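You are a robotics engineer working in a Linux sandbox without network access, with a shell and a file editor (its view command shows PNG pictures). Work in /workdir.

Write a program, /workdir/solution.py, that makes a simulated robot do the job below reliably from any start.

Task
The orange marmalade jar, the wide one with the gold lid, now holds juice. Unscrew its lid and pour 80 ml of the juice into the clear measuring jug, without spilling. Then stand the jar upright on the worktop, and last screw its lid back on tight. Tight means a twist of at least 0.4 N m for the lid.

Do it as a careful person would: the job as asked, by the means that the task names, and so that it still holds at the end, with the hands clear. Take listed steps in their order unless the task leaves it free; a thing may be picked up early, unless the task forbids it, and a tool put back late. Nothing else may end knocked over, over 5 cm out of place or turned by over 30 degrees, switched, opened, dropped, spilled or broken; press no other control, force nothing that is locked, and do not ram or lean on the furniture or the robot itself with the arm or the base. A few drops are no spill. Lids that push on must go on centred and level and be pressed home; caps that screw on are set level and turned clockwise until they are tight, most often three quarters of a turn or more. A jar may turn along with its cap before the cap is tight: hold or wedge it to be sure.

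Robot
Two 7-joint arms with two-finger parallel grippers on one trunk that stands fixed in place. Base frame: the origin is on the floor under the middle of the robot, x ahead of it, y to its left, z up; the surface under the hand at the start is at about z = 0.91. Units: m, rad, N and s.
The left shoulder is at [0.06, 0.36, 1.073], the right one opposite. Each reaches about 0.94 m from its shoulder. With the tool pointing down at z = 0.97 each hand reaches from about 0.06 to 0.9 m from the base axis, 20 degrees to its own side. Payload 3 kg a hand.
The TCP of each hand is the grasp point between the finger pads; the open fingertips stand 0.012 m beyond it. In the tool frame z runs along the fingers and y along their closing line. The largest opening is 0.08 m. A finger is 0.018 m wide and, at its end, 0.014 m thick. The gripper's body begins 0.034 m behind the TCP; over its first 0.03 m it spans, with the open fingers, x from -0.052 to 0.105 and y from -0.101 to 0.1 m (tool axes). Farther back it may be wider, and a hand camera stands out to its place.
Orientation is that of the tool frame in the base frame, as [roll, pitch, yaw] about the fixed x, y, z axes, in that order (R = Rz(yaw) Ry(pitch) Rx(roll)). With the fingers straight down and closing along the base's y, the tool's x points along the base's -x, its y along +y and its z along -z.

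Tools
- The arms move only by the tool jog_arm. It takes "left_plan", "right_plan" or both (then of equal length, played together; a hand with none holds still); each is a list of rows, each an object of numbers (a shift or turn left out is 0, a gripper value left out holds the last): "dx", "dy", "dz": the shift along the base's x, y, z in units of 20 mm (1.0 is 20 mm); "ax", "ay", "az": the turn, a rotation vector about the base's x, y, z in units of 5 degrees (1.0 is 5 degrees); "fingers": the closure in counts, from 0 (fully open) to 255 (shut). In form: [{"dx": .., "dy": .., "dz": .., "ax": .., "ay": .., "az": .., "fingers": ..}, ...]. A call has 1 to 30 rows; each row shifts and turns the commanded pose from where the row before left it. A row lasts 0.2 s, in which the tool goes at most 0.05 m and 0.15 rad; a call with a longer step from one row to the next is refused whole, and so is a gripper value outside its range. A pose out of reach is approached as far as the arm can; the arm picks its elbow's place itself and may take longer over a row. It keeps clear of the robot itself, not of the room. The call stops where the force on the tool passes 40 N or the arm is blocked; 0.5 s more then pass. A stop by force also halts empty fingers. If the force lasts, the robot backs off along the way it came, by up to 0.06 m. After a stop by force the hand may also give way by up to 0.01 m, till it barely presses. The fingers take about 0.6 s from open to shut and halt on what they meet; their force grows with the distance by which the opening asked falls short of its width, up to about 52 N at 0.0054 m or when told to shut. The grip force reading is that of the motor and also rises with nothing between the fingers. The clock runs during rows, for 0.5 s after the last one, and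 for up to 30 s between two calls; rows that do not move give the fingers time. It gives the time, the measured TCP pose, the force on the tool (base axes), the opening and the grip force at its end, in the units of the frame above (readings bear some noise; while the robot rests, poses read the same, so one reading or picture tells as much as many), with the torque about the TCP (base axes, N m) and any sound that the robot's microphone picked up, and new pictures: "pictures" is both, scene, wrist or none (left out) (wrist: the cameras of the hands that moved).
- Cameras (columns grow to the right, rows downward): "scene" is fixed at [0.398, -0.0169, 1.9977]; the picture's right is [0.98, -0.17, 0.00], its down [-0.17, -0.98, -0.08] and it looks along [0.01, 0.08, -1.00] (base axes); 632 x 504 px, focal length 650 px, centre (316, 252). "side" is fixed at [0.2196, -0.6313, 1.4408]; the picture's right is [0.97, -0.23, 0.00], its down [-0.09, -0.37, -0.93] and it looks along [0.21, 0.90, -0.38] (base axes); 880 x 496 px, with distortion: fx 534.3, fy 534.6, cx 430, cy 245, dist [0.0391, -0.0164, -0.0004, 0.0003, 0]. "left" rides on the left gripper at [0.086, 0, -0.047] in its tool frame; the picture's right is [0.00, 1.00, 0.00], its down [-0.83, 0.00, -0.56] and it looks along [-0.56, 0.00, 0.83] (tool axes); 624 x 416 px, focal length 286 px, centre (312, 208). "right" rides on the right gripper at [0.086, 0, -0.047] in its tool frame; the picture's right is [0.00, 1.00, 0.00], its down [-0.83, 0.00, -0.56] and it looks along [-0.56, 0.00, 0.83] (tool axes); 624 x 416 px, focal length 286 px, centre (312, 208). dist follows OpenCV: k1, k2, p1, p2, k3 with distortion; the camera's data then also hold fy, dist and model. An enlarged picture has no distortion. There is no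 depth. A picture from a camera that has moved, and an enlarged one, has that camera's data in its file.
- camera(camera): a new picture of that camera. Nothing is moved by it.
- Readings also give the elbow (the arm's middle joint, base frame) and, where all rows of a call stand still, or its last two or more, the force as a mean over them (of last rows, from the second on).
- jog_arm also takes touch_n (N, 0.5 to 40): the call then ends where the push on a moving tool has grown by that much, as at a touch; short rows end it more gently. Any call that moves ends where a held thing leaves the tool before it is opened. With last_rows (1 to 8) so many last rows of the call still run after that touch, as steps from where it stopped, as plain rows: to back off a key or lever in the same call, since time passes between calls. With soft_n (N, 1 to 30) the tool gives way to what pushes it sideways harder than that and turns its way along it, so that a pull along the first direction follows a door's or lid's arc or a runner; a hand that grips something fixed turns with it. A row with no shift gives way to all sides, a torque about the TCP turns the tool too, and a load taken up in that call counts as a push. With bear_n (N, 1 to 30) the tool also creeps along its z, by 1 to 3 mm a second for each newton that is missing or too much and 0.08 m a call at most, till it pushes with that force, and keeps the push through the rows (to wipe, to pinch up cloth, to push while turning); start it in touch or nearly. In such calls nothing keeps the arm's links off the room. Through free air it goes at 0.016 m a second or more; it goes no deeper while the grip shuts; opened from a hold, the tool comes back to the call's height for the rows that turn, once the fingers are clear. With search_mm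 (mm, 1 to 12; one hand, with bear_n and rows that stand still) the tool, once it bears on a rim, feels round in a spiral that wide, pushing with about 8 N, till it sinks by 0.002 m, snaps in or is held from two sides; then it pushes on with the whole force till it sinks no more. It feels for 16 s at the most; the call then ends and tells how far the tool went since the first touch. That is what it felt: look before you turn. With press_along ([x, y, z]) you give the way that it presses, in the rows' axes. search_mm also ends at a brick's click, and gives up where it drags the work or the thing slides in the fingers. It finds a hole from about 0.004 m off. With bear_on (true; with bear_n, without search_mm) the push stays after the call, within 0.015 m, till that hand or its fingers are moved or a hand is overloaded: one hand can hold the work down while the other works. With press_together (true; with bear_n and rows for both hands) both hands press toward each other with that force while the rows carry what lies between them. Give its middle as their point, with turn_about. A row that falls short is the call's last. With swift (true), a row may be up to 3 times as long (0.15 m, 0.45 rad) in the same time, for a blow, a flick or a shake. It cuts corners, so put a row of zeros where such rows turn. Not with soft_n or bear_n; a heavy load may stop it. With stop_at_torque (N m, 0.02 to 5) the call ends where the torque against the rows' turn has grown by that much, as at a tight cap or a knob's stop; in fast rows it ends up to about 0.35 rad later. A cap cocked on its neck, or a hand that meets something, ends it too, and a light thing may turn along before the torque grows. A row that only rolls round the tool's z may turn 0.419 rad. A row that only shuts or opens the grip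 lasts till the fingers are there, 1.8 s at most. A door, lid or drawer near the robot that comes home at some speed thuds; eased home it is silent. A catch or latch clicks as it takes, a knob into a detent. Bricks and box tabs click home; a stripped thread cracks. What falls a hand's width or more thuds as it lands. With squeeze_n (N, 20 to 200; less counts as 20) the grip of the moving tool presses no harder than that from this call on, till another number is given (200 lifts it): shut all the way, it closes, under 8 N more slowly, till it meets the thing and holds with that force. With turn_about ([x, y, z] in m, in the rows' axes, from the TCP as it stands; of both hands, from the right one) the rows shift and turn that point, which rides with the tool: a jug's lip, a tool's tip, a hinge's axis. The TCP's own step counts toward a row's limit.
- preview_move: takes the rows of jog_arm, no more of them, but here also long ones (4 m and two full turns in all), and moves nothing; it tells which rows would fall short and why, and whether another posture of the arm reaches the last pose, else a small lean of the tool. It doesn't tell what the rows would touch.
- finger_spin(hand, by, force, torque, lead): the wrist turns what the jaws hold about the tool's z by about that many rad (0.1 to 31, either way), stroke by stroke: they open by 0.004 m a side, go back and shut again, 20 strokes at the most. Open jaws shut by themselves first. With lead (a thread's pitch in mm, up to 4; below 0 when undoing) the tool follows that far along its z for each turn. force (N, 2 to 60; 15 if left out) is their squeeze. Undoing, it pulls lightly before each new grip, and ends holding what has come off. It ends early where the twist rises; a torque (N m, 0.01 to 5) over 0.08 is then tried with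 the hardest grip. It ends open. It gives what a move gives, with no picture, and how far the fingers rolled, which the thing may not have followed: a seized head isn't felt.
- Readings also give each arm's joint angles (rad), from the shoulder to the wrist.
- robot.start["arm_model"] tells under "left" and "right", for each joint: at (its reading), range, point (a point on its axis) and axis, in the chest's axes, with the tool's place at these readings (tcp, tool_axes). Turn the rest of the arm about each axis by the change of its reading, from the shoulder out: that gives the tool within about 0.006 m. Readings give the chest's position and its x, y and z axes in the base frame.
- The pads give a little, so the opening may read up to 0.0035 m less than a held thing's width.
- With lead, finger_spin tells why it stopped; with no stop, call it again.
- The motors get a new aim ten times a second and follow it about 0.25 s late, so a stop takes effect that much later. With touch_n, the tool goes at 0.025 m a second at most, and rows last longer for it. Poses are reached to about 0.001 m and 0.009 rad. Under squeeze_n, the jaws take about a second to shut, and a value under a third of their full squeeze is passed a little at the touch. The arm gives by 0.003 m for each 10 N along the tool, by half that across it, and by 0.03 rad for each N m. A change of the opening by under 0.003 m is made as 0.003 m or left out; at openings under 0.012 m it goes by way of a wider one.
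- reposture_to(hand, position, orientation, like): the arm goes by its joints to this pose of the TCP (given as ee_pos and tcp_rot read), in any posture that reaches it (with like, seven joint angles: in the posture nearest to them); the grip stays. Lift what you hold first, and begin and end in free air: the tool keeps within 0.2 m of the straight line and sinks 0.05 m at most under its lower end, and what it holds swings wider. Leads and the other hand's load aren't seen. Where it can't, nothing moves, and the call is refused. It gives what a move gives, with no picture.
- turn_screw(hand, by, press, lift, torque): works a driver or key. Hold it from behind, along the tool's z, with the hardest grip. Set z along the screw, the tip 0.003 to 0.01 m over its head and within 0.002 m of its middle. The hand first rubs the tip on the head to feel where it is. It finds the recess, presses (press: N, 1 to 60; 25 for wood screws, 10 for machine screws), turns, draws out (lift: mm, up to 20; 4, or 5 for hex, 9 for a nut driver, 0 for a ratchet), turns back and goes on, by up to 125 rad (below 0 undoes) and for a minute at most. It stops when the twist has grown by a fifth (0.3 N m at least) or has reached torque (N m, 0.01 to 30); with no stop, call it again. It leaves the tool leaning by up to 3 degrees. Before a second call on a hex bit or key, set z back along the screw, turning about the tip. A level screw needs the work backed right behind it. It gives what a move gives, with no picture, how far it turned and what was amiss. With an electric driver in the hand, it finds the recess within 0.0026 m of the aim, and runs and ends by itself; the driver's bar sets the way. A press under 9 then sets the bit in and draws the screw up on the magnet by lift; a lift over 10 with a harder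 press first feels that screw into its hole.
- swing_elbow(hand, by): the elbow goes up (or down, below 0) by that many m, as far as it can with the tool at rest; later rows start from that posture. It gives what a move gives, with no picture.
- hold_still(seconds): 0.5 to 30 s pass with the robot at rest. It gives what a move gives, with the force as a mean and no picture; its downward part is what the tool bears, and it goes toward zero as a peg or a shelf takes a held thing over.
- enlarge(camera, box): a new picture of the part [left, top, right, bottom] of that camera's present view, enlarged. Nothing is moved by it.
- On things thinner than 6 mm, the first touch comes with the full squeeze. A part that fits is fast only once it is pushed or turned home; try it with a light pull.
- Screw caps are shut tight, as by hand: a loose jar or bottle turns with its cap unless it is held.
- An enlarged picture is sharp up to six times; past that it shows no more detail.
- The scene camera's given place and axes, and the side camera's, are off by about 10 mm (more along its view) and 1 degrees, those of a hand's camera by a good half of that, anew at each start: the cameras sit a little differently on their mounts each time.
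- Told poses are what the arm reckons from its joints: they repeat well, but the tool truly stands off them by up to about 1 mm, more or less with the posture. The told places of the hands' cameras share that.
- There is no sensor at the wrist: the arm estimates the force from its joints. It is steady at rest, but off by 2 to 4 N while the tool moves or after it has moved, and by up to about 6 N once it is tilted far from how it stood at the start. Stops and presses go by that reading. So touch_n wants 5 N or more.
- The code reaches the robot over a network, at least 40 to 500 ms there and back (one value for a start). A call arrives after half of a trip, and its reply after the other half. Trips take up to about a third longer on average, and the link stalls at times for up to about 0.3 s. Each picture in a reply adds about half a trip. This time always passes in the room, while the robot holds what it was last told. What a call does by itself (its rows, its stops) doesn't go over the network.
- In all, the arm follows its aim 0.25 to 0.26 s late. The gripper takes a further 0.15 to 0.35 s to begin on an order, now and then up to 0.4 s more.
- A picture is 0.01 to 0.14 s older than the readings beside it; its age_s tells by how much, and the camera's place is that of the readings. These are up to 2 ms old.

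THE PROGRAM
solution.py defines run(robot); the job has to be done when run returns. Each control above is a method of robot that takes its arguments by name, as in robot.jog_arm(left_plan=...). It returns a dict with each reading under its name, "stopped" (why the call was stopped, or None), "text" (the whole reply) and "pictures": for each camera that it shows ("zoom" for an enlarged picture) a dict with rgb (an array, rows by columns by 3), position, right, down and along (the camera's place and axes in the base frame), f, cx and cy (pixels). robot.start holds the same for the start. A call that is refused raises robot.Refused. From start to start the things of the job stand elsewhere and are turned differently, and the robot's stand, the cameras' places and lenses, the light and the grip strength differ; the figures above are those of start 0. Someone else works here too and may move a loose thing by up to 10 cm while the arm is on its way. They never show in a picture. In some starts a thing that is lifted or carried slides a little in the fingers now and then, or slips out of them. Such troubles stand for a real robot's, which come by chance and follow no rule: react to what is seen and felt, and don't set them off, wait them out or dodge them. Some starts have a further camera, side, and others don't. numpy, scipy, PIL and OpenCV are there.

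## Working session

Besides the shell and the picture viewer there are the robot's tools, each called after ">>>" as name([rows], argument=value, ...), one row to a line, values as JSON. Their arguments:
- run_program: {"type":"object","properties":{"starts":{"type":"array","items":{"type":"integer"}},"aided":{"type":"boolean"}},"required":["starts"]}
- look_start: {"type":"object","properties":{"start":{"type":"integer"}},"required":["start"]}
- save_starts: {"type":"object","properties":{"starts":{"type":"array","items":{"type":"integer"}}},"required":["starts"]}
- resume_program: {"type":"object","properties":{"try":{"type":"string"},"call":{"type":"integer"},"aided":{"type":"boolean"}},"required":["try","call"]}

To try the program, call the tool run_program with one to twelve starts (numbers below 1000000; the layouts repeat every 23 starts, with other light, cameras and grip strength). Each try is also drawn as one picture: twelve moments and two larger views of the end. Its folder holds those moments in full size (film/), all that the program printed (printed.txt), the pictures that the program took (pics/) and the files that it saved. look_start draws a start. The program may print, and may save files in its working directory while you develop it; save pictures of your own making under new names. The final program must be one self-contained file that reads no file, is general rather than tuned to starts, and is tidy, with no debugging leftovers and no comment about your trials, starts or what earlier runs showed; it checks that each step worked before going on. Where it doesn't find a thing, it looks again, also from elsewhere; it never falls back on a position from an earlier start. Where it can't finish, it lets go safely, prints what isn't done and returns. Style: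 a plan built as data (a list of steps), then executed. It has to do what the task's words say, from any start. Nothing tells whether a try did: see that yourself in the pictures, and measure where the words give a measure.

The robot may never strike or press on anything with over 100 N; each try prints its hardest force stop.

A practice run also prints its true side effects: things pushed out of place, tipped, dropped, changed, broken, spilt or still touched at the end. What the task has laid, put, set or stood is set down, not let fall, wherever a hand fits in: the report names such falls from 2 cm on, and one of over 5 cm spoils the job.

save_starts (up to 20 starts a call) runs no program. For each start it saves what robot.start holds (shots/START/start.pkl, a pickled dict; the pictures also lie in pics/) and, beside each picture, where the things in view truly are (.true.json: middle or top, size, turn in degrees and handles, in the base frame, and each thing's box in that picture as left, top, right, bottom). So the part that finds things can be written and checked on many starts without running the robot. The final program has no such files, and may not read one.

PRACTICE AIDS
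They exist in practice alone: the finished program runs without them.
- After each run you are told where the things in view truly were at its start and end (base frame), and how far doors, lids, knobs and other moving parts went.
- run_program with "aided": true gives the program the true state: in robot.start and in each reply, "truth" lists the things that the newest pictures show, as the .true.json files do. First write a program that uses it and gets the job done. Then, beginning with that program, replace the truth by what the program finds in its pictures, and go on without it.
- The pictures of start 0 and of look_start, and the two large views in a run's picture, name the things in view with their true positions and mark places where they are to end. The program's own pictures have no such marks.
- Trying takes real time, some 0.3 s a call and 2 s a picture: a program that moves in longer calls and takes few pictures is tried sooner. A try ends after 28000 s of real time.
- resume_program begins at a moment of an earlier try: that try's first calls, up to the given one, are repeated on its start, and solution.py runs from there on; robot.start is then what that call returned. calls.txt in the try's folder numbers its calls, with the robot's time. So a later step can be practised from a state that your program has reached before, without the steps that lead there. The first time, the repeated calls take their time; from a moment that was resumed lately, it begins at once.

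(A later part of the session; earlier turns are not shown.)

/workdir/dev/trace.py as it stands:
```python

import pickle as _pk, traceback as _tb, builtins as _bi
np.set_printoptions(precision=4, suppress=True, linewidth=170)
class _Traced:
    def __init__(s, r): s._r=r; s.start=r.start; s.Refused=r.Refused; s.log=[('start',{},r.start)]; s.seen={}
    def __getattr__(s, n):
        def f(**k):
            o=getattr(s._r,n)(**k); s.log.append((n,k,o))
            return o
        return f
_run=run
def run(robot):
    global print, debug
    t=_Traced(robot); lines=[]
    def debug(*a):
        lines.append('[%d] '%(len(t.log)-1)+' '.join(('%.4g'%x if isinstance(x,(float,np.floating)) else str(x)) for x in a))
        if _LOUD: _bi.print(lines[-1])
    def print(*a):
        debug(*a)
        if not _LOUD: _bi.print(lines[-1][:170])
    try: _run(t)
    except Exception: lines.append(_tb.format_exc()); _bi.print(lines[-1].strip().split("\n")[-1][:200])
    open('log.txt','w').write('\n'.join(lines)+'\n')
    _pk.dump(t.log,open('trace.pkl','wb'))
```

```bash
cd /workdir; md5sum solution.py dev/final_v4.py; grep -n "share" src/b_vision.py; grep -n "missing" src/e_job.py; wc -l src/*.py solution.py
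```

```text
c8d9cb52a0c5c117bc595787163428d1  solution.py
c8d9cb52a0c5c117bc595787163428d1  dev/final_v4.py
73:    Returns the numbers and the share of the outline that lies on an edge.
115:    With it comes the share of the pads' edges, of those within the picture, that fit.
137:    mount, share = fit_edges(view.grey, outline, guess, np.repeat([0.01, 0.004], 3), (4, 3, 2), 0.04)
138:    return mount, share / np.isfinite(sample(view.grey, outline(mount)[0][None])).mean().clip(0.4)
183:    spot, share = fit_edges(gold, lambda xy: lid_outline(view, above(xy, height)), spot, np.full(2, 0.01),
185:    DBG[:] = spot, score, share
186:    return (spot, score) if score > 0.78 and share > 0.45 else None
194:    top, share = max(fits, key=lambda fit: fit[1])
196:    DBG[:] = top, share, face
197:    return top if share > 0.5 and face > 0.6 and length(top - guess) < 0.03 else None
240:    seat, share = best_fit([guess])
241:    if share < 0.8:
246:        seat, share = best_fit([seat, *starts[scores.argsort()[-4:]]])
247:    DBG[:] = seat, share
248:    if share < 0.58:
278:    (drop,), share = fit_edges(yellow, lambda fit: juice_outline(view, top, axes, fit[0]), [drops[scores.argmax()]],
282:    DBG[:] = drop, share, in_sight
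283:    return juice_below(drop, math.acos(min(axes[2, 2], 1.0))) if share > 0.55 and in_sight > 15 else None
360:        """Pour most of the juice, measure what is left, and pour what is missing."""
369:            missing = WANTED_ML - self.poured_ml
370:            if missing < 2.5:
377:            portion = missing - 1 if steady and missing < 40 else 0.65 * missing
   100 src/a_head.py
   328 src/b_vision.py
   212 src/c_plan.py
   158 src/d_arm.py
   494 src/e_job.py
    42 src/f_run.py
  1311 solution.py
  2645 total
```

```bash
cd /workdir; cat src/e_job.py
```

```text
# ---------------------------------------------------------------- the job

SURVEYS = [([0.29, 0.27], [0.29, -0.09]), ([0.37, 0.37], [0.37, 0.0]),   # places of the left and right camera
           ([0.42, 0.12], [0.40, -0.26]), ([0.25, 0.33], [0.48, -0.08])]
SURVEY_HEIGHT, SURVEY_LEAN = 0.51, math.radians(14)
LID_CARRY, LID_HOVER = 0.19, 0.019
CAMERA_WEIGHT = 0.75                      # of the camera's word on the held lid's place, against the arm's
LID_OVER_RIM = 0.0052                     # the shut lid's top, as the holder's camera sees both
RISE_PER_STROKE, LOOSE_RISE = 0.0011, 0.0035
GIVE = 0.0003                             # how far an arm yields along its tool, per N
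AJAR = 20                                 # finger counts that just clear the lid
HELD_PLAY = (0.012, 0, 0.014, 0.2)        # how far the jar may slide in the fingers
CARRY_TILT, SIGHT_TILT = math.radians(15), math.radians(50)
FIRM_NM, AMPLE_NM = 1.4 * TIGHT_NM, 2 * TIGHT_NM


def seen(thing, name):
    if thing is None:
        raise Trouble(f'{name} is not to be seen where it was')
    return thing


class Job:
    """The steps, and what is known so far."""

    def __init__(self, robot):
        readings = dict(robot.start)
        self.holder, self.opener = Arm(robot, readings, 'left', 0.0705), Arm(robot, readings, 'right', 0.0595)
        self.holder.other, self.opener.other = self.opener, self.holder
        self.room = self.jar = self.lid = None        # the lid has a spot only while it lies on the worktop
        self.yaw = self.pour_yaw = None               # of the holder
        self.posture = self.first_posture = None      # the holder's over the jar, and before it went there
        self.seat = None                              # of the jar in the holder
        self.gauge_tilt = self.full_ml = self.left_ml = None
        self.extra_tilt = math.radians(3)             # what it takes to pour, beyond bringing the juice to the lip

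    poured_ml = property(lambda self: self.full_ml - self.left_ml if self.full_ml else 0.0)
    lifted = property(lambda self: self.holder.height > HOLD_HEIGHT + 0.03)
    jar_tilt = property(lambda self: self.seat[3] + self.holder.dip)

    # ------------------------------------------------------------ finding and holding the jar

    def calibrate(self):
        self.holder.calibrate()
        self.opener.calibrate()

    def survey(self):
        """Find the jar, the jug and the free worktop, looking from more places till they are clear."""
        tool = down_tool(0.0, SURVEY_LEAN)
        bare, lids, rings = False, [], []
        for places in SURVEYS:
            moves = list(zip((self.holder, self.opener), above(places, SURVEY_HEIGHT) - tool @ CAMERA_AT))
            for arm, tcp in sorted(moves, key=lambda move: -abs(move[1][1] - move[0].other.tcp[1])):
                arm.go(tcp, tool)
            for view in (self.holder.look(), self.opener.look()):
                bare |= bare_cells(view)
                lids.append(find_lid(view, SHUT_HEIGHT))
                rings.append(jug_scores(view))
            if len(lids) < 4 or not any(lids):
                continue
            self.jar = max(filter(None, lids), key=lambda lid: lid[1])[0]
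            jug = clear_best(np.sort(rings, axis=0)[-2:].mean(axis=0) * ~near(self.jar, JAR_RADIUS + JUG_FOOT))
            debug('survey', self.jar, jug, *DBG)
            if jug is not None:
                self.room = Room(bare, self.jar, jug)
                return
        raise Trouble('the jug was not found' if any(lids) else 'the jar was not found')

    def best_station(self, spots, yaws, cost):
        """The best spot and holder's yaw for working on the jar, with the lid in reach if it is off; or None."""
        for spot, yaw, over, at in rank_stations(self.room, self.holder.chain, self.opener.chain, spots, yaws, cost):
            if self.lid is None or length(spot - self.lid) > 0.09 and self.way_to_lid(spot, at):
                return spot, yaw, over
        return None

    def way_to_lid(self, jar, holder_joints):
        """How the lid hand gets at the loose lid (see plan_lid_place) with the jar held at a spot; or None."""
        return plan_lid_place(self.room, self.opener.chain, self.opener.joints, self.lid[None], [0], jar,
                              self.holder.chain.balls(holder_joints[None]))

    def choose_station(self):
        """The spot, near the jar's, where both hands can best work on it, with the holder's yaw and posture."""
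        spots = spots_round(np.array([0.42, -0.06]), 0.3, 0.03)
        spots = np.vstack([self.jar, spots[(self.room.footing(spots) > JAR_RADIUS + 0.02) & (spots[:, 0] < 0.56)]])
        way = length(spots - self.jar)
        cost = way + 0.2 * (way > 0) + 0.3 * ~self.room.clear_way(self.jar, spots, JAR_RADIUS)
        skews = np.radians([43, 50, 57, 64, 72, 82, 95])
        station = self.best_station(np.repeat(spots, len(skews), 0),
                                    np.add.outer(self.holder.chain.bearing(spots), skews).ravel(),
                                    np.add.outer(cost, 0.1 * abs(skews - skews[3])).ravel())
        if station is None:
            raise Trouble('there is no room to work on the jar')
        debug('station', station[0], np.degrees(station[1]))
        return station

    def take_lid(self, spot, height, tool, lifts=(0.14, 0.04)):
        """Home in on the lid from above and grip it. Returns its spot."""
        for lift in lifts:
            self.opener.go(above(spot, height + lift), tool)
            spot = seen(find_lid(self.opener.look(), height, near(spot, 0.03)), 'the lid')[0]
        self.opener.go(above(spot, height + 0.025), tool)
        self.opener.go(above(spot, height + LID_GRIP), tool, touch_n=10)
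        self.opener.grip()
        return spot

    def make_room(self):
        """Carry the shut jar by its lid to where both hands can work on it, if it does not stand there."""
        arm = self.opener
        station, self.yaw, self.posture = self.choose_station()
        if length(station - self.jar) < 1e-6:
            return
        lift = 0.02 if self.room.clear_way(self.jar, station[None], JAR_RADIUS)[0] else JUG_HEIGHT + 0.02
        stops = above(np.linspace(self.jar, station, 5), SHUT_HEIGHT + LID_GRIP)
        yaws = arm.chain.bearing(self.jar) + np.radians(np.arange(-80, 81, 10))
        poses = [(np.tile(stop, (len(yaws), 1)), down_tool(yaws)) for stop in stops]
        ease = self.room.ease(arm.chain, np.tile(arm.joints, (len(yaws), 1)), poses)[1]
        yaw = yaws[(ease.clip(None, 1.5) - 0.1 * abs(yaws - yaws.mean() + 0.4)).argmax()]
        self.holder.go(*HOLDER_REST)
        self.take_lid(self.jar, SHUT_HEIGHT, down_tool(yaw))
        arm.go(arm.tcp + lift * UP, pace=0.5)
        arm.go(stops[-1] + lift * UP, pace=0.6)
        arm.set_down(SHUT_HEIGHT + LID_GRIP)
        arm.open()
        arm.rise(SHUT_HEIGHT + 0.05)
        self.jar = seen(find_lid(arm.look(), SHUT_HEIGHT, near(station, 0.02)), 'the jar')[0]
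        arm.rise(0.3)

    def spot_jar(self, within):
        """Where the holder's camera sees the standing jar, shut or open, near its known spot; or None."""
        view = self.holder.look()
        if not self.lifted:
            top = locate_lid(view, above(self.jar, SHUT_HEIGHT))
            if top is not None:
                return top[:2]
        elif found := find_lid(view, SHUT_HEIGHT, near(self.jar, within)):
            return found[0]
        guess = np.r_[(above(self.jar, RIM_HEIGHT) - view.tcp) @ view.tool @ LEVEL, -self.holder.dip]
        seat = find_seat(view, guess, (within, within, 0, 0))
        debug('open jar', guess, *DBG)
        return None if seat is None else jar_pose(view.tcp, view.tool, seat)[0][:2]

    def close_in(self):
        """From above and behind the jar, bring the holder round it, looking at it on the way, and grip."""
        arm = self.holder
        for up in (0.06, 0.0):
            arm.go(*holding(self.jar, self.yaw, ENTRY_BACK, up), touch_n=12)
            self.jar = seen(self.spot_jar(0.015), 'the jar')
        arm.go(*holding(self.jar, self.yaw, 0.04))
        arm.go(*holding(self.jar, self.yaw), pace=0.4, touch_n=10)
        arm.grip()
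        self.seat = standing_seat(WORK_DEPTH)

    def hold_jar(self):
        """Take the shut jar from the side."""
        self.opener.go(*OPENER_REST)
        self.first_posture = self.holder.joints
        self.holder.swing(self.posture)
        self.jar = seen(self.spot_jar(0.015), 'the jar')
        self.close_in()

    def keep_hold(self):
        """Keep track of the jar's spot; find the jar and take it again if it has left the holder."""
        arm = self.holder
        if arm.holds:
            if not self.lifted:
                self.jar = jar_pose(arm.tcp, arm.tool, self.seat)[0][:2]
            return
        arm.open()
        arm.rise(HOLD_HEIGHT + CARRY_UP)
        for back, up in ((0, 0.12), (0, CARRY_UP), (0.03, 0.14)):
            arm.go(*holding(self.jar, self.yaw, ENTRY_BACK + back, up))
            spot = self.spot_jar(0.05)
            if spot is not None:
                self.jar = spot
                return self.close_in()
        raise Trouble('the jar does not stand where it was')

    # ------------------------------------------------------------ opening

    def lid_on_jar(self):
        """Where the holder's camera sees the top of the lid on the standing jar; or None."""
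        return locate_lid(self.holder.look(), above(self.jar, SHUT_HEIGHT + LOOSE_RISE / 2))

    def find_loose_lid(self):
        """Find the lid on the worktop."""
        arm = self.opener
        views = [(above(self.jar + shift, 0.4), down_tool(math.radians(yaw)))
                 for shift, yaw in (([0.05, -0.2], 110), ([0.15, -0.08], 170), ([0.0, -0.12], 45))]
        for pose in [OPENER_REST] + views:
            arm.go(*pose)
            view = arm.look()
            found = find_lid(view, LID_HEIGHT, self.room.in_plain_view(view.place))
            debug('loose lid', *DBG)
            if found:
                self.lid = found[0]
                return arm.go(*OPENER_REST)
        raise Trouble('the lid was not found')

    def unscrew(self, top):
        """Turn the lid, seen with its top there, stroke by stroke till it follows a light pull, and lift it."""
        arm = self.opener
        risen = np.clip(top[2] - WORKTOP - SHUT_HEIGHT - 0.0015, 0, LOOSE_RISE)
        shut = above(self.take_lid(self.jar, SHUT_HEIGHT + risen, stroke_tool(self.yaw, 0)), SHUT_HEIGHT + LID_GRIP)
        for _ in range(8):
            before = arm.height
            arm.jog([{'dz': 0.075}] * 4)
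            debug('pull', arm.height - before, arm.force, self.holder.height)
            if arm.height - before + GIVE * arm.force[2] > 0.002 or not arm.holds:
                arm.go(arm.tcp + 0.015 * UP, touch_n=8)
                return arm.rise(LID_CARRY)
            arm.jog([{'dz': -0.3}])
            arm.open(AJAR)
            arm.go(shut + risen * UP, stroke_tool(self.yaw, 0))
            arm.grip()
            rise = RISE_PER_STROKE * (risen < LOOSE_RISE)
            arm.pass_through([(shut + (risen + share * rise) * UP, stroke_tool(self.yaw, share))
                              for share in eased(18)])
            risen += rise
        raise Trouble('the lid does not come off')

    def open_jar(self):
        """Unscrew the lid and lay it on the worktop."""
        arm = self.opener
        self.keep_hold()
        if (top := self.lid_on_jar()) is not None:
            self.unscrew(top)
            spots = spots_round(self.jar - [0, 0.2], 0.21, 0.03)
            spots = spots[(self.room.footing(spots) > 0.06) & (length(spots - self.jar) > 0.13)]
            place = plan_lid_place(self.room, arm.chain, arm.joints, spots, length(spots - self.jar), self.jar,
                                   self.holder.balls())
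            if place is None:
                raise Trouble('there is no room for the lid')
            arm.go(above(place[0], LID_CARRY), down_tool(place[1]), pace=0.7)
            arm.set_down(LID_HEIGHT + LID_GRIP)
        self.clear_opener()
        if find_seat(self.holder.look(), self.seat, HELD_PLAY) is None:
            self.holder.open()
            raise Trouble('the jar does not sit right in the hand')

    # ------------------------------------------------------------ pouring

    def check_seat(self):
        """See how the jar sits in the hand now. Returns the view, the middle of the rim and the jar's axes."""
        view = self.holder.look()
        self.seat = seen(find_seat(view, self.seat, HELD_PLAY), 'the rim')
        debug('seat', 1000 * self.seat)
        return view, *jar_pose(view.tcp, view.tool, self.seat)

    def regrip(self, depth):
        """Let the jar stand free, and take it again that far short of its axis."""
        arm = self.holder
        arm.open()
        arm.wait(0.5)
        self.jar = seen(self.spot_jar(0.015), 'the jar')
        arm.go(*holding(self.jar, self.yaw, depth - WORK_DEPTH), touch_n=10)
        arm.grip()
        self.seat = standing_seat(depth)

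    def seat_jar(self, depth):
        """Take the open jar again till it is seen to sit as it should."""
        for _ in range(3):
            self.regrip(depth)
            self.check_seat()
            if abs(self.seat[0] - depth) < 0.003:
                return
        raise Trouble('the jar does not sit right in the hand')

    def lift_jar(self):
        """Lift the open jar, with a deep grip, over the height of the jug."""
        self.keep_hold()
        if not self.lifted:
            self.seat_jar(POUR_DEPTH)
        self.holder.rise(HOLD_HEIGHT + CARRY_UP)

    def tip(self, degrees_per_s, *aim):
        """Bring the jar smoothly to a tilt, with its lip so far back from the jug's axis and so much higher."""
        tilt = self.jar_tilt
        off = self.holder.tcp - pouring(self.room.jug, self.pour_yaw, self.seat, tilt)[0]
        start = np.array([tilt, -off @ heading(self.pour_yaw), off[2]])
        change = aim - start
        seconds = max(math.degrees(abs(change[0])) / degrees_per_s, length(change[1:]) / 0.05, 0.5)
        self.holder.pass_through([pouring(self.room.jug, self.pour_yaw, self.seat, *(start + share * change))
                                  for share in eased(math.ceil(5 * seconds))])

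    def dry_tilt(self):
        """A tilt at which the juice is still well short of the lip."""
        return tilt_that_keeps(self.left_ml) - math.radians(8)

    def gauge(self, tilt, back):
        """Measure the juice that is left in the jar, at that tilt or, if its edge is hidden there, a steeper one."""
        for more in np.radians([0, 6, 12, 18]):
            self.tip(15, tilt + more, back, 0.04)
            self.holder.wait(1.5)
            ml = measure_juice(*self.check_seat())
            debug('gauge', ml, *DBG)
            if ml is not None:
                self.left_ml = ml
                return
        raise Trouble('the juice is not to be seen')

    def sight_jug(self, view):
        """For each cell near the jug's known spot, how clearly the holder's view shows the jug there."""
        top, axes = jar_pose(view.tcp, view.tool, self.seat)
        fingers = view.tcp + np.array([(0, y, z) for y in (-0.07, 0.07) for z in (0.012, -0.03)]) @ view.tool.T
        hidden = np.vstack([top + ring(RIM_RADIUS + 0.003) @ axes.T, fingers])
        return jug_scores(view, hidden) * near(self.room.jug, 0.13)

    def confirm_jug(self, view, least):
        """The jug's spot, if the view shows it with at least that score where it was, and not elsewhere; or None."""
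        scores = self.sight_jug(view)
        spot, score = best_cell(scores * near(self.room.jug, 0.012))
        debug('jug', spot, score, scores.max())
        return spot if score > max(least, 0.75 * scores.max()) else None

    def come_to_jug(self):
        """Carry the jar to the jug's near side, following the jug if it stands elsewhere now."""
        arm = self.holder
        for _ in range(3):
            self.pour_yaw = plan_pour(self.room, arm.chain, arm.joints, self.seat, self.opener.balls())
            arm.go(*pouring(self.room.jug, self.pour_yaw, self.seat, CARRY_TILT, SIGHT_BACK, 0.04), pace=0.4)
            if self.gauge_tilt is None:
                self.gauge(CARRY_TILT, SIGHT_BACK)
                self.gauge_tilt = tilt_for_gauging(self.left_ml)
            else:
                self.check_seat()
            tilt = min(SIGHT_TILT, self.dry_tilt())
            self.tip(15, tilt, SIGHT_BACK, 0.04)
            if (spot := self.confirm_jug(arm.look(), 0.3)) is not None:
                self.room.jug = spot
                return
            scores = 0
            for back, up in ((0.08, 0.14), (0.14, 0.1), (0.02, 0.1)):
                self.tip(15, tilt, back, up)
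                scores += self.sight_jug(arm.look())
            self.tip(15, CARRY_TILT, SIGHT_BACK, 0.04)
            self.room.jug = seen(clear_best(scores), 'the jug')
            debug('jug moved to', self.room.jug, *DBG)
        raise Trouble('the jug does not stay in one place')

    def pour_to(self, tilt):
        """Tip the jar slowly to a tilt, let it run till it stops, and come back.

        Returns how far the hand dipped, or None if the jar had slid in the fingers and nothing was poured.
        """
        self.tip(15, self.dry_tilt(), 0.0, 0.0)
        view, dip = self.holder.look(), None
        if rim_is_at(view, self.seat):
            if self.confirm_jug(view, 0.15) is None:
                raise Trouble('the jug is not under the jar')
            self.tip(4, tilt - math.radians(1), 0.0, 0.0)
            self.tip(1, tilt, 0.0, 0.0)
            self.holder.wait(4)
            dip = self.holder.dip
            debug('aimed', np.degrees(tilt), np.degrees(self.jar_tilt))
        self.tip(15, SIGHT_TILT, 0.0, 0.0)
        return dip

    def pour(self):
        """Pour most of the juice, measure what is left, and pour what is missing."""
        self.lift_jar()
        self.come_to_jug()
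        dip = None
        for _ in range(12):
            pitch = self.seat[3]
            self.gauge(self.gauge_tilt, -GAUGE_AHEAD)
            self.full_ml = self.full_ml or self.left_ml
            debug('POURED', self.poured_ml, 'full', self.full_ml, 'extra', np.degrees(self.extra_tilt))
            missing = WANTED_ML - self.poured_ml
            if missing < 2.5:
                return
            if self.full_ml < WANTED_ML + 5:
                raise Trouble('there is too little juice in the jar')
            steady = dip is not None and abs(self.seat[3] - pitch) < 0.015
            if steady:
                self.extra_tilt = dip + self.seat[3] - tilt_that_keeps(self.left_ml)
            portion = missing - 1 if steady and missing < 40 else 0.65 * missing
            dip = self.pour_to(tilt_that_keeps(self.left_ml - max(portion, 3)) + self.extra_tilt)
        raise Trouble('the juice does not run')

    def tip_back(self):
        """Bring the jar back to the tilt at which it is carried."""
        if self.holder.holds and self.lifted and self.jar_tilt > CARRY_TILT + 0.1:
            self.tip(15, CARRY_TILT, 0.0, 0.04)

    def put_jar_down(self):
        """Carry the jar over its spot, set it upright however it has slid in the fingers, and lower it by feel."""
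        arm = self.holder
        self.tip_back()
        arm.go(*holding(self.jar, self.yaw, POUR_DEPTH - WORK_DEPTH, CARRY_UP + 0.03), pace=0.4)
        if (seat := find_seat(arm.look(), self.seat, HELD_PLAY)) is not None:
            self.seat = seat
        tool = level_tool(self.yaw, max(-self.seat[3], 0))
        arm.go(above(self.jar, RIM_HEIGHT + CARRY_UP) - jar_pose(0, tool, self.seat)[0], tool)
        arm.set_down(arm.height - CARRY_UP)
        debug('stood', arm.tcp, arm.force)

    def stand_jar(self):
        """Stand the jar on the worktop, where the lid can be fetched and put on, and hold it there."""
        self.keep_hold()
        if not self.lifted and self.lid_on_jar() is not None:
            return self.regrip(WORK_DEPTH)
        self.tip_back()
        self.find_loose_lid()
        if self.best_station(self.jar[None], np.array([self.yaw]), 0) is None:
            self.lift_jar()
            self.jar, self.yaw, _ = self.choose_station()
        if self.lifted:
            self.put_jar_down()
        self.seat_jar(WORK_DEPTH)

    # ------------------------------------------------------------ shutting

    def shut_jar(self):
        """Set the lid on the jar and screw it tight."""
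        arm, tool = self.opener, stroke_tool(self.yaw, 1)
        if self.lid is None:
            self.unscrew(seen(self.lid_on_jar(), 'the lid'))
        else:
            way = self.way_to_lid(self.jar, self.holder.joints)
            if way is None:
                raise Trouble('the lid is out of reach')
            self.take_lid(self.lid, LID_HEIGHT, down_tool(way[1]))
            arm.rise(LID_CARRY)
        self.lid = None
        top = jar_pose(self.holder.tcp, self.holder.tool, self.seat)[0] + LID_OVER_RIM * UP
        hover = top + LID_HOVER * UP
        arm.go(above(top, LID_CARRY), tool, pace=0.7)
        arm.go(above(top, SHUT_HEIGHT + LID_GRIP + LID_HOVER), pace=0.5, touch_n=8)
        off = seen(locate_lid(self.holder.look(), hover), 'the lid') - hover
        debug('lid off by', 1000 * off, DBG[1])
        arm.go(arm.tcp - CAMERA_WEIGHT * off)
        arm.set_down(arm.height - LID_HOVER + LOOSE_RISE)
        arm.open()
        arm.rise(SHUT_HEIGHT + 0.04)
        self.tighten(self.take_lid(self.jar, SHUT_HEIGHT + LOOSE_RISE, tool, (0.04,)))
        off = seen(self.lid_on_jar(), 'the lid') - top
        debug('shut off by', 1000 * off, DBG[1])
        if off[2] > 0.002:
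            raise Trouble('the lid is not screwed home')

    def tighten(self, axis):
        """Turn the lid clockwise in steps, small ones once it bites, till both hands feel the twist; then let go."""
        arm, biting, firm = self.opener, False, 0
        for stroke in range(1, 11):
            slack = arm.twist - self.holder.twist
            while (left := turn_between(stroke_tool(self.yaw, 0), arm.tool)[2]) > math.radians(2):
                if biting:
                    arm.jog([{'az': -0.2}] * 3)
                else:
                    rows = [{'az': -min(math.degrees(left), 15) / 20}] * 4
                    biting = bool(arm.jog(rows, bear_n=5, stop_at_torque=FIRM_NM))
                twist = (arm.twist - self.holder.twist - slack) / 2
                debug('turned', arm.tcp, np.degrees(left), twist, arm.twist, self.holder.twist, biting)
                biting = biting or twist > 0.5 * FIRM_NM
                firm += twist > FIRM_NM
                if twist > AMPLE_NM or firm == 6:
                    return arm.open()
            arm.open(AJAR)
            arm.go(above(axis, SHUT_HEIGHT + LID_GRIP + max(LOOSE_RISE - stroke * RISE_PER_STROKE, 0)),
                   stroke_tool(self.yaw, 1))
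            arm.grip()
        raise Trouble('the lid does not get tight')

    # ------------------------------------------------------------ letting go

    def clear_opener(self):
        """Let the lid hand set down what it holds, and take it away."""
        arm = self.opener
        if arm.holds and not arm.sink(LID_HEIGHT):
            raise Trouble('there is nothing under the lid to set it on')
        arm.open()
        arm.rise(0.25)
        arm.go(*OPENER_REST)

    def clear_hands(self):
        """Let go of everything, setting it down first, and take both hands away."""
        arm = self.holder
        self.clear_opener()
        if self.first_posture is None:
            return
        if arm.holds and self.lifted:
            self.put_jar_down()
        arm.open()
        if arm.height < HOLD_HEIGHT + 0.07:
            arm.go(*holding(self.jar, self.yaw, ENTRY_BACK, arm.height - HOLD_HEIGHT), pace=0.5)
        arm.rise(HOLD_HEIGHT + CARRY_UP)

    def start_over(self):
        """Let go, and bring the holder back to where it can look over the worktop."""
        self.clear_hands()
        if self.first_posture is not None:
            self.holder.swing(self.first_posture)
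            self.first_posture = None
```

```bash
cd /workdir; sed -i 's/if share > 0.55 and in_sight > 15/if share > 0.4 and in_sight > 15/' src/b_vision.py; sed -i 's/if missing < 2.5:/if missing < 3.5:/' src/e_job.py; sed -n 255,290p src/b_vision.py; cat src/f_run.py; cat dev/build_audit.sh; cat dev/t31.py | head -60
```

```text
    seats = seat + np.outer([0, -0.001, 0.0015], [1, 0, 0, 0])
    scores = edge_scores(view.grey, (rim_outline(view, *jar_pose(view.tcp, view.tool, at)) for at in seats), 2.0)
    debug('still', scores)
    return scores[0] > max(0.07, *scores[1:])


def juice_outline(view, top, axes, drop):
    """The juice's edge on the jar's far wall, with its surface lying by drop lower than the rim's middle."""
    wall = JUICE_RADIUS * heading(np.radians(np.linspace(-45, 45, 45))) @ axes.T
    pixels = view.project(top + wall - (wall[:, 2:] + drop) / axes[2, 2] * axes[:, 2])
    return pixels, -upward_normals(pixels)


def measure_juice(view, top, axes):
    """The ml in the held jar, from the juice's edge as seen through the mouth; or None.

    The search favours the deepest yellow, as the jug's juice may show through the glass, paler.
    The edge counts only where it stands well clear of the near rim.
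    """
    _, green, blue = view.balanced()
    yellow = (green - blue) / (green + blue + 0.1)
    drops = np.arange(0.015, 0.08, 0.0005) * axes[2, 2] - JUICE_RADIUS * axes[2, 0]
    scores = edge_scores(yellow.clip(0) ** 2, (juice_outline(view, top, axes, drop) for drop in drops), 3.0)
    (drop,), share = fit_edges(yellow, lambda fit: juice_outline(view, top, axes, fit[0]), [drops[scores.argmax()]],
                               np.array([0.005]), (4, 3), 0.03)
    near_rim = view.project(top - (RIM_RADIUS - RIM_BEAD) * axes[:, 0])
    in_sight = near_rim[1] - juice_outline(view, top, axes, drop)[0][:, 1].min()
    DBG[:] = drop, share, in_sight
    return juice_below(drop, math.acos(min(axes[2, 2], 1.0))) if share > 0.4 and in_sight > 15 else None


def ring_scores(chart, radius):
    """For each cell, how clearly a lone circular edge of that radius runs round it."""
    dx, dy = np.gradient(chart)
    power = dx * dx + dy * dy
    if np.isnan(power).all():


# What is to be done, how, what to do when that fails, and how many steps to go back then.
PLAN = [
    ("measure the cameras' mounts", Job.calibrate, Job.start_over, 0),
    ('find the jar and the jug', Job.survey, Job.start_over, 0),
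    ('make room round the jar', Job.make_room, Job.start_over, 1),
    ('hold the jar', Job.hold_jar, Job.start_over, 2),
    ('unscrew the lid', Job.open_jar, Job.clear_opener, 0),
    ('pour 80 ml into the jug', Job.pour, Job.tip_back, 0),
    ('stand the jar upright', Job.stand_jar, Job.tip_back, 0),
    ('screw the lid on tight', Job.shut_jar, Job.clear_opener, 1),
    ('take the hands away', Job.clear_hands, Job.clear_opener, 0),
]
TRIES = 6


def run(robot):
    job, index, failures = Job(robot), 0, [0] * len(PLAN)
    try:
        while index < len(PLAN):
            aim, act, undo, back = PLAN[index]
            debug('==', aim, job.holder.readings['t'])
            try:
                act(job)
                index += 1
            except (Trouble, robot.Refused) as trouble:
                print(f'Could not {aim}: {trouble}.')
                failures[index] += 1
                if failures[index] == TRIES:
                    raise
                undo(job)
                index -= back
    except (Trouble, robot.Refused) as trouble:
        print(f'Giving up: {trouble}. Not done:', '; '.join(step[0] for step in PLAN[index:]))
        try:
            job.clear_hands()
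        except (Trouble, robot.Refused) as trouble:
            print(f'The hands stay where they are: {trouble}.')
    else:
        verdict = 'Done' if job.poured_ml < WANTED_ML + 6 else 'Not done as asked, too much ran out'
        print(f'{verdict}: {job.poured_ml:.0f} ml poured, and the jar is shut.')
#!/bin/bash
cd /workdir; sed 's/Job.clear_hands, Job.clear_opener/_final, Job.clear_opener/' src/f_run.py > /tmp/f.py
cat src/[a-e]_*.py dev/audit.py /tmp/f.py dev/trace.py > solution.py; echo "_LOUD=False" >> solution.py; python3 -m py_compile solution.py
from common import *
import pickle,sys
def audit(path,verbose=False):
    rgb,f,c,place,axes,jug,ml=pickle.load(open(path,'rb'))
    v=View(dict(rgb=rgb,f=f,cx=c[0]+.5,cy=c[1]+.5),np.zeros(3),np.eye(3),np.zeros(6)); v.place=place; v.axes=axes
    R,G,B=np.moveaxis(v.rgb,2,0); yel=((R-B)/(R+B+10)).astype(np.float32)
    # fit juice band: near arc top & bottom + side edges; params x,y,z0,z1,r0
    slope=(JUG_RIM-JUG_FOOT)/JUG_HEIGHT
    def arc(p,z,a):
        r=p[4]+slope*(z-0.003); b=math.atan2(place[1]-p[1],place[0]-p[0])
        px=v.project(above(p[:2],z)+r*heading(b+a)); n=np.gradient(px,axis=0)[:,::-1]*[1,-1]; n/=length(n)[:,None]; return px,n
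    a=np.radians(np.linspace(-72,72,60)); af=np.radians(np.linspace(100,260,50))
    def ol(p,far=True):
        p0,n0=arc(p,p[2],a); p1,n1=arc(p,p[3],a); p2,n2=arc(p,p[3],af)
        n0*=np.sign(n0[:,1:]); n1*=-np.sign(n1[:,1:]); n2*=-np.sign(n2[:,1:])  # picture is upside down
        zs=np.linspace(p[2]+.002,p[3]-.001,10); b=math.atan2(place[1]-p[1],place[0]-p[0]); t=math.acos(p[4]/length(place[:2]-p[:2]))
        s=[v.project(np.array([above(p[:2],z)+(p[4]+slope*(z-.003))*heading(np.array(b+sg*t)) for z in zs])) for sg in(-1,1)]
        ns=[np.tile([np.sign(p0[:,0].mean()-q[0,0]),0],(10,1)) for q in s]
        return np.vstack([p0,p1,p2,*s]),np.vstack([n0,n1,n2,*ns])
    best=None
    for dz in(-.003,0,.003):
        g=[*jug,0.003+dz,0.016+dz,0.043]
        p,sh=fit_edges(yel,ol,g,np.array([.01,.01,.005,.005,.00005]),(14,8,4,3),0.006)
        if best is None or sh>best[1]: best=p,sh
    p,sh=best
    h=p[3]-p[2]; r0=p[4]; r1=r0+slope*h; vol=1e6*math.pi*h*(r0*r0+r0*r1+r1*r1)/3
    im=rgb.copy()
    for q in ol(p)[0]: cv2.circle(im,(int(round(q[0])),int(round(q[1]))),1,(0,255,0),-1)
    # ticks
    red=((R-G)/(R+G+10)).astype(np.float32); out=[]
    zs=np.arange(0.017,0.09,0.0001); an=np.radians(np.arange(-60,60,1.)); b=math.atan2(place[1]-p[1],place[0]-p[0])
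    P=np.array([above(p[:2],z+p[2]-.003)+(0.045+slope*z+.0002)*heading(b+an) for z in zs])
    ch=np.nan_to_num(sample(red,v.project(P))); ch=ch-ndimage.median_filter(ch,(41,1)); ch=ndimage.uniform_filter1d(ch,12,axis=1)
    k=(ch.clip(0)**2)[:80].sum(0).argmax(); col=ch[:,k]
    pk=[i for i in range(3,len(col)-3) if col[i]==col[max(0,i-20):i+20].max() and col[i]>0.07]
    cen=[np.average(zs[max(i-7,0):i+8],weights=col[max(i-7,0):i+8].clip(0)**2) for i in pk]
    tv=[1e6*math.pi*(z-.003)*(r0*r0+r0*(r0+slope*(z-.003))+(r0+slope*(z-.003))**2)/3 for z in cen]
    print(path.split('/')[-2],'gauge %.1f'%ml,'geom %.1f'%vol,'h %.2f'%(1000*h),'z0 %.1f'%(1000*p[2]),'share %.2f'%sh,'off',np.round(1000*(p[:2]-jug),1),'ticks',np.round(1000*np.array(cen),1),np.round(tv))
    save('/tmp/aud_%s.png'%path.split('/')[-2],im[::-1,::-1])
for r in sorted(glob.glob('/workdir/runs/%s*/audit.pkl'%sys.argv[1])): audit(r)
```

```bash
cd /workdir; bash dev/build_audit.sh; tail -5 solution.py; cat dev/audit.py
```

```text
    try: _run(t)
    except Exception: lines.append(_tb.format_exc()); _bi.print(lines[-1].strip().split("\n")[-1][:200])
    open('log.txt','w').write('\n'.join(lines)+'\n')
    _pk.dump(t.log,open('trace.pkl','wb'))
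_LOUD=False

def audit(job):
    jug=job.room.jug; best=None
    yaws=np.radians(np.arange(-180,180,10.))
    for arm in (job.opener,):
      for dist in (0.2,0.26,0.32):
        R=level_tool(yaws,math.radians(50))@turned([0,0,math.pi]); tcp=above(jug,0.06)-dist*heading(yaws)-R@CAMERA_AT
        turn=turn_between(arm.tool,R); top=tcp+0.2*UP
        poses=[(arm.tcp+s*(top-arm.tcp),turned(s*turn)@arm.tool) for s in (.25,.5,.75,1)]+[(tcp+0.1*UP,R),(tcp,R)]
        glass=np.array([[[*above(job.jar,h),0.045] for h in (0.025,0.05,0.08)]])
        o=np.hstack([*arm.other.balls(),glass])
        post,ease=job.room.ease(arm.chain,np.tile(arm.joints,(len(yaws),1)),poses,(o,o))
        d=job.jar-jug; side=abs(heading(yaws)[:,0]*d[1]-heading(yaws)[:,1]*d[0]); behind=heading(yaws)[:,:2]@d>0
        ease=np.minimum(ease,np.where(behind|(length(d)>dist+.05),9,(side-0.06)/0.03))
        k=ease.argmax(); sc=min(ease[k],0.8)-dist
        if best is None or sc>best[0]: best=(sc,ease[k],arm,tcp[k],R[k],dist)
    _,ease,arm,tcp,R,dist=best
    debug('audit',ease,tcp,dist)
    if ease<0.25: return
    arm.go(tcp+0.2*UP,R); arm.go(tcp,R,pace=0.6)
    v=View(dict(rgb=np.zeros((4,4,3)),f=286,cx=312,cy=208),arm.tcp,arm.tool,arm.mount)
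    u,w=v.project(above(jug,0.022)); h=int(286*0.075/dist); z=View(arm.call('enlarge',camera=arm.hand,box=[int(u-h),int(w-h*2/3),int(u+h),int(w+h*2/3)])['pictures']['zoom'],arm.tcp,arm.tool,arm.mount)
    _pk.dump((z.rgb.astype(np.uint8),z.f,z.centre,z.place,z.axes,jug,job.poured_ml),open('audit.pkl','wb'))
    arm.go(tcp+0.2*UP,R)
_clear=Job.clear_hands
def _final(job):
    _clear(job)
    try:
        job.start_over(); job.holder.go(*HOLDER_REST); audit(job)
    except Trouble as t: debug('audit failed',t)
```

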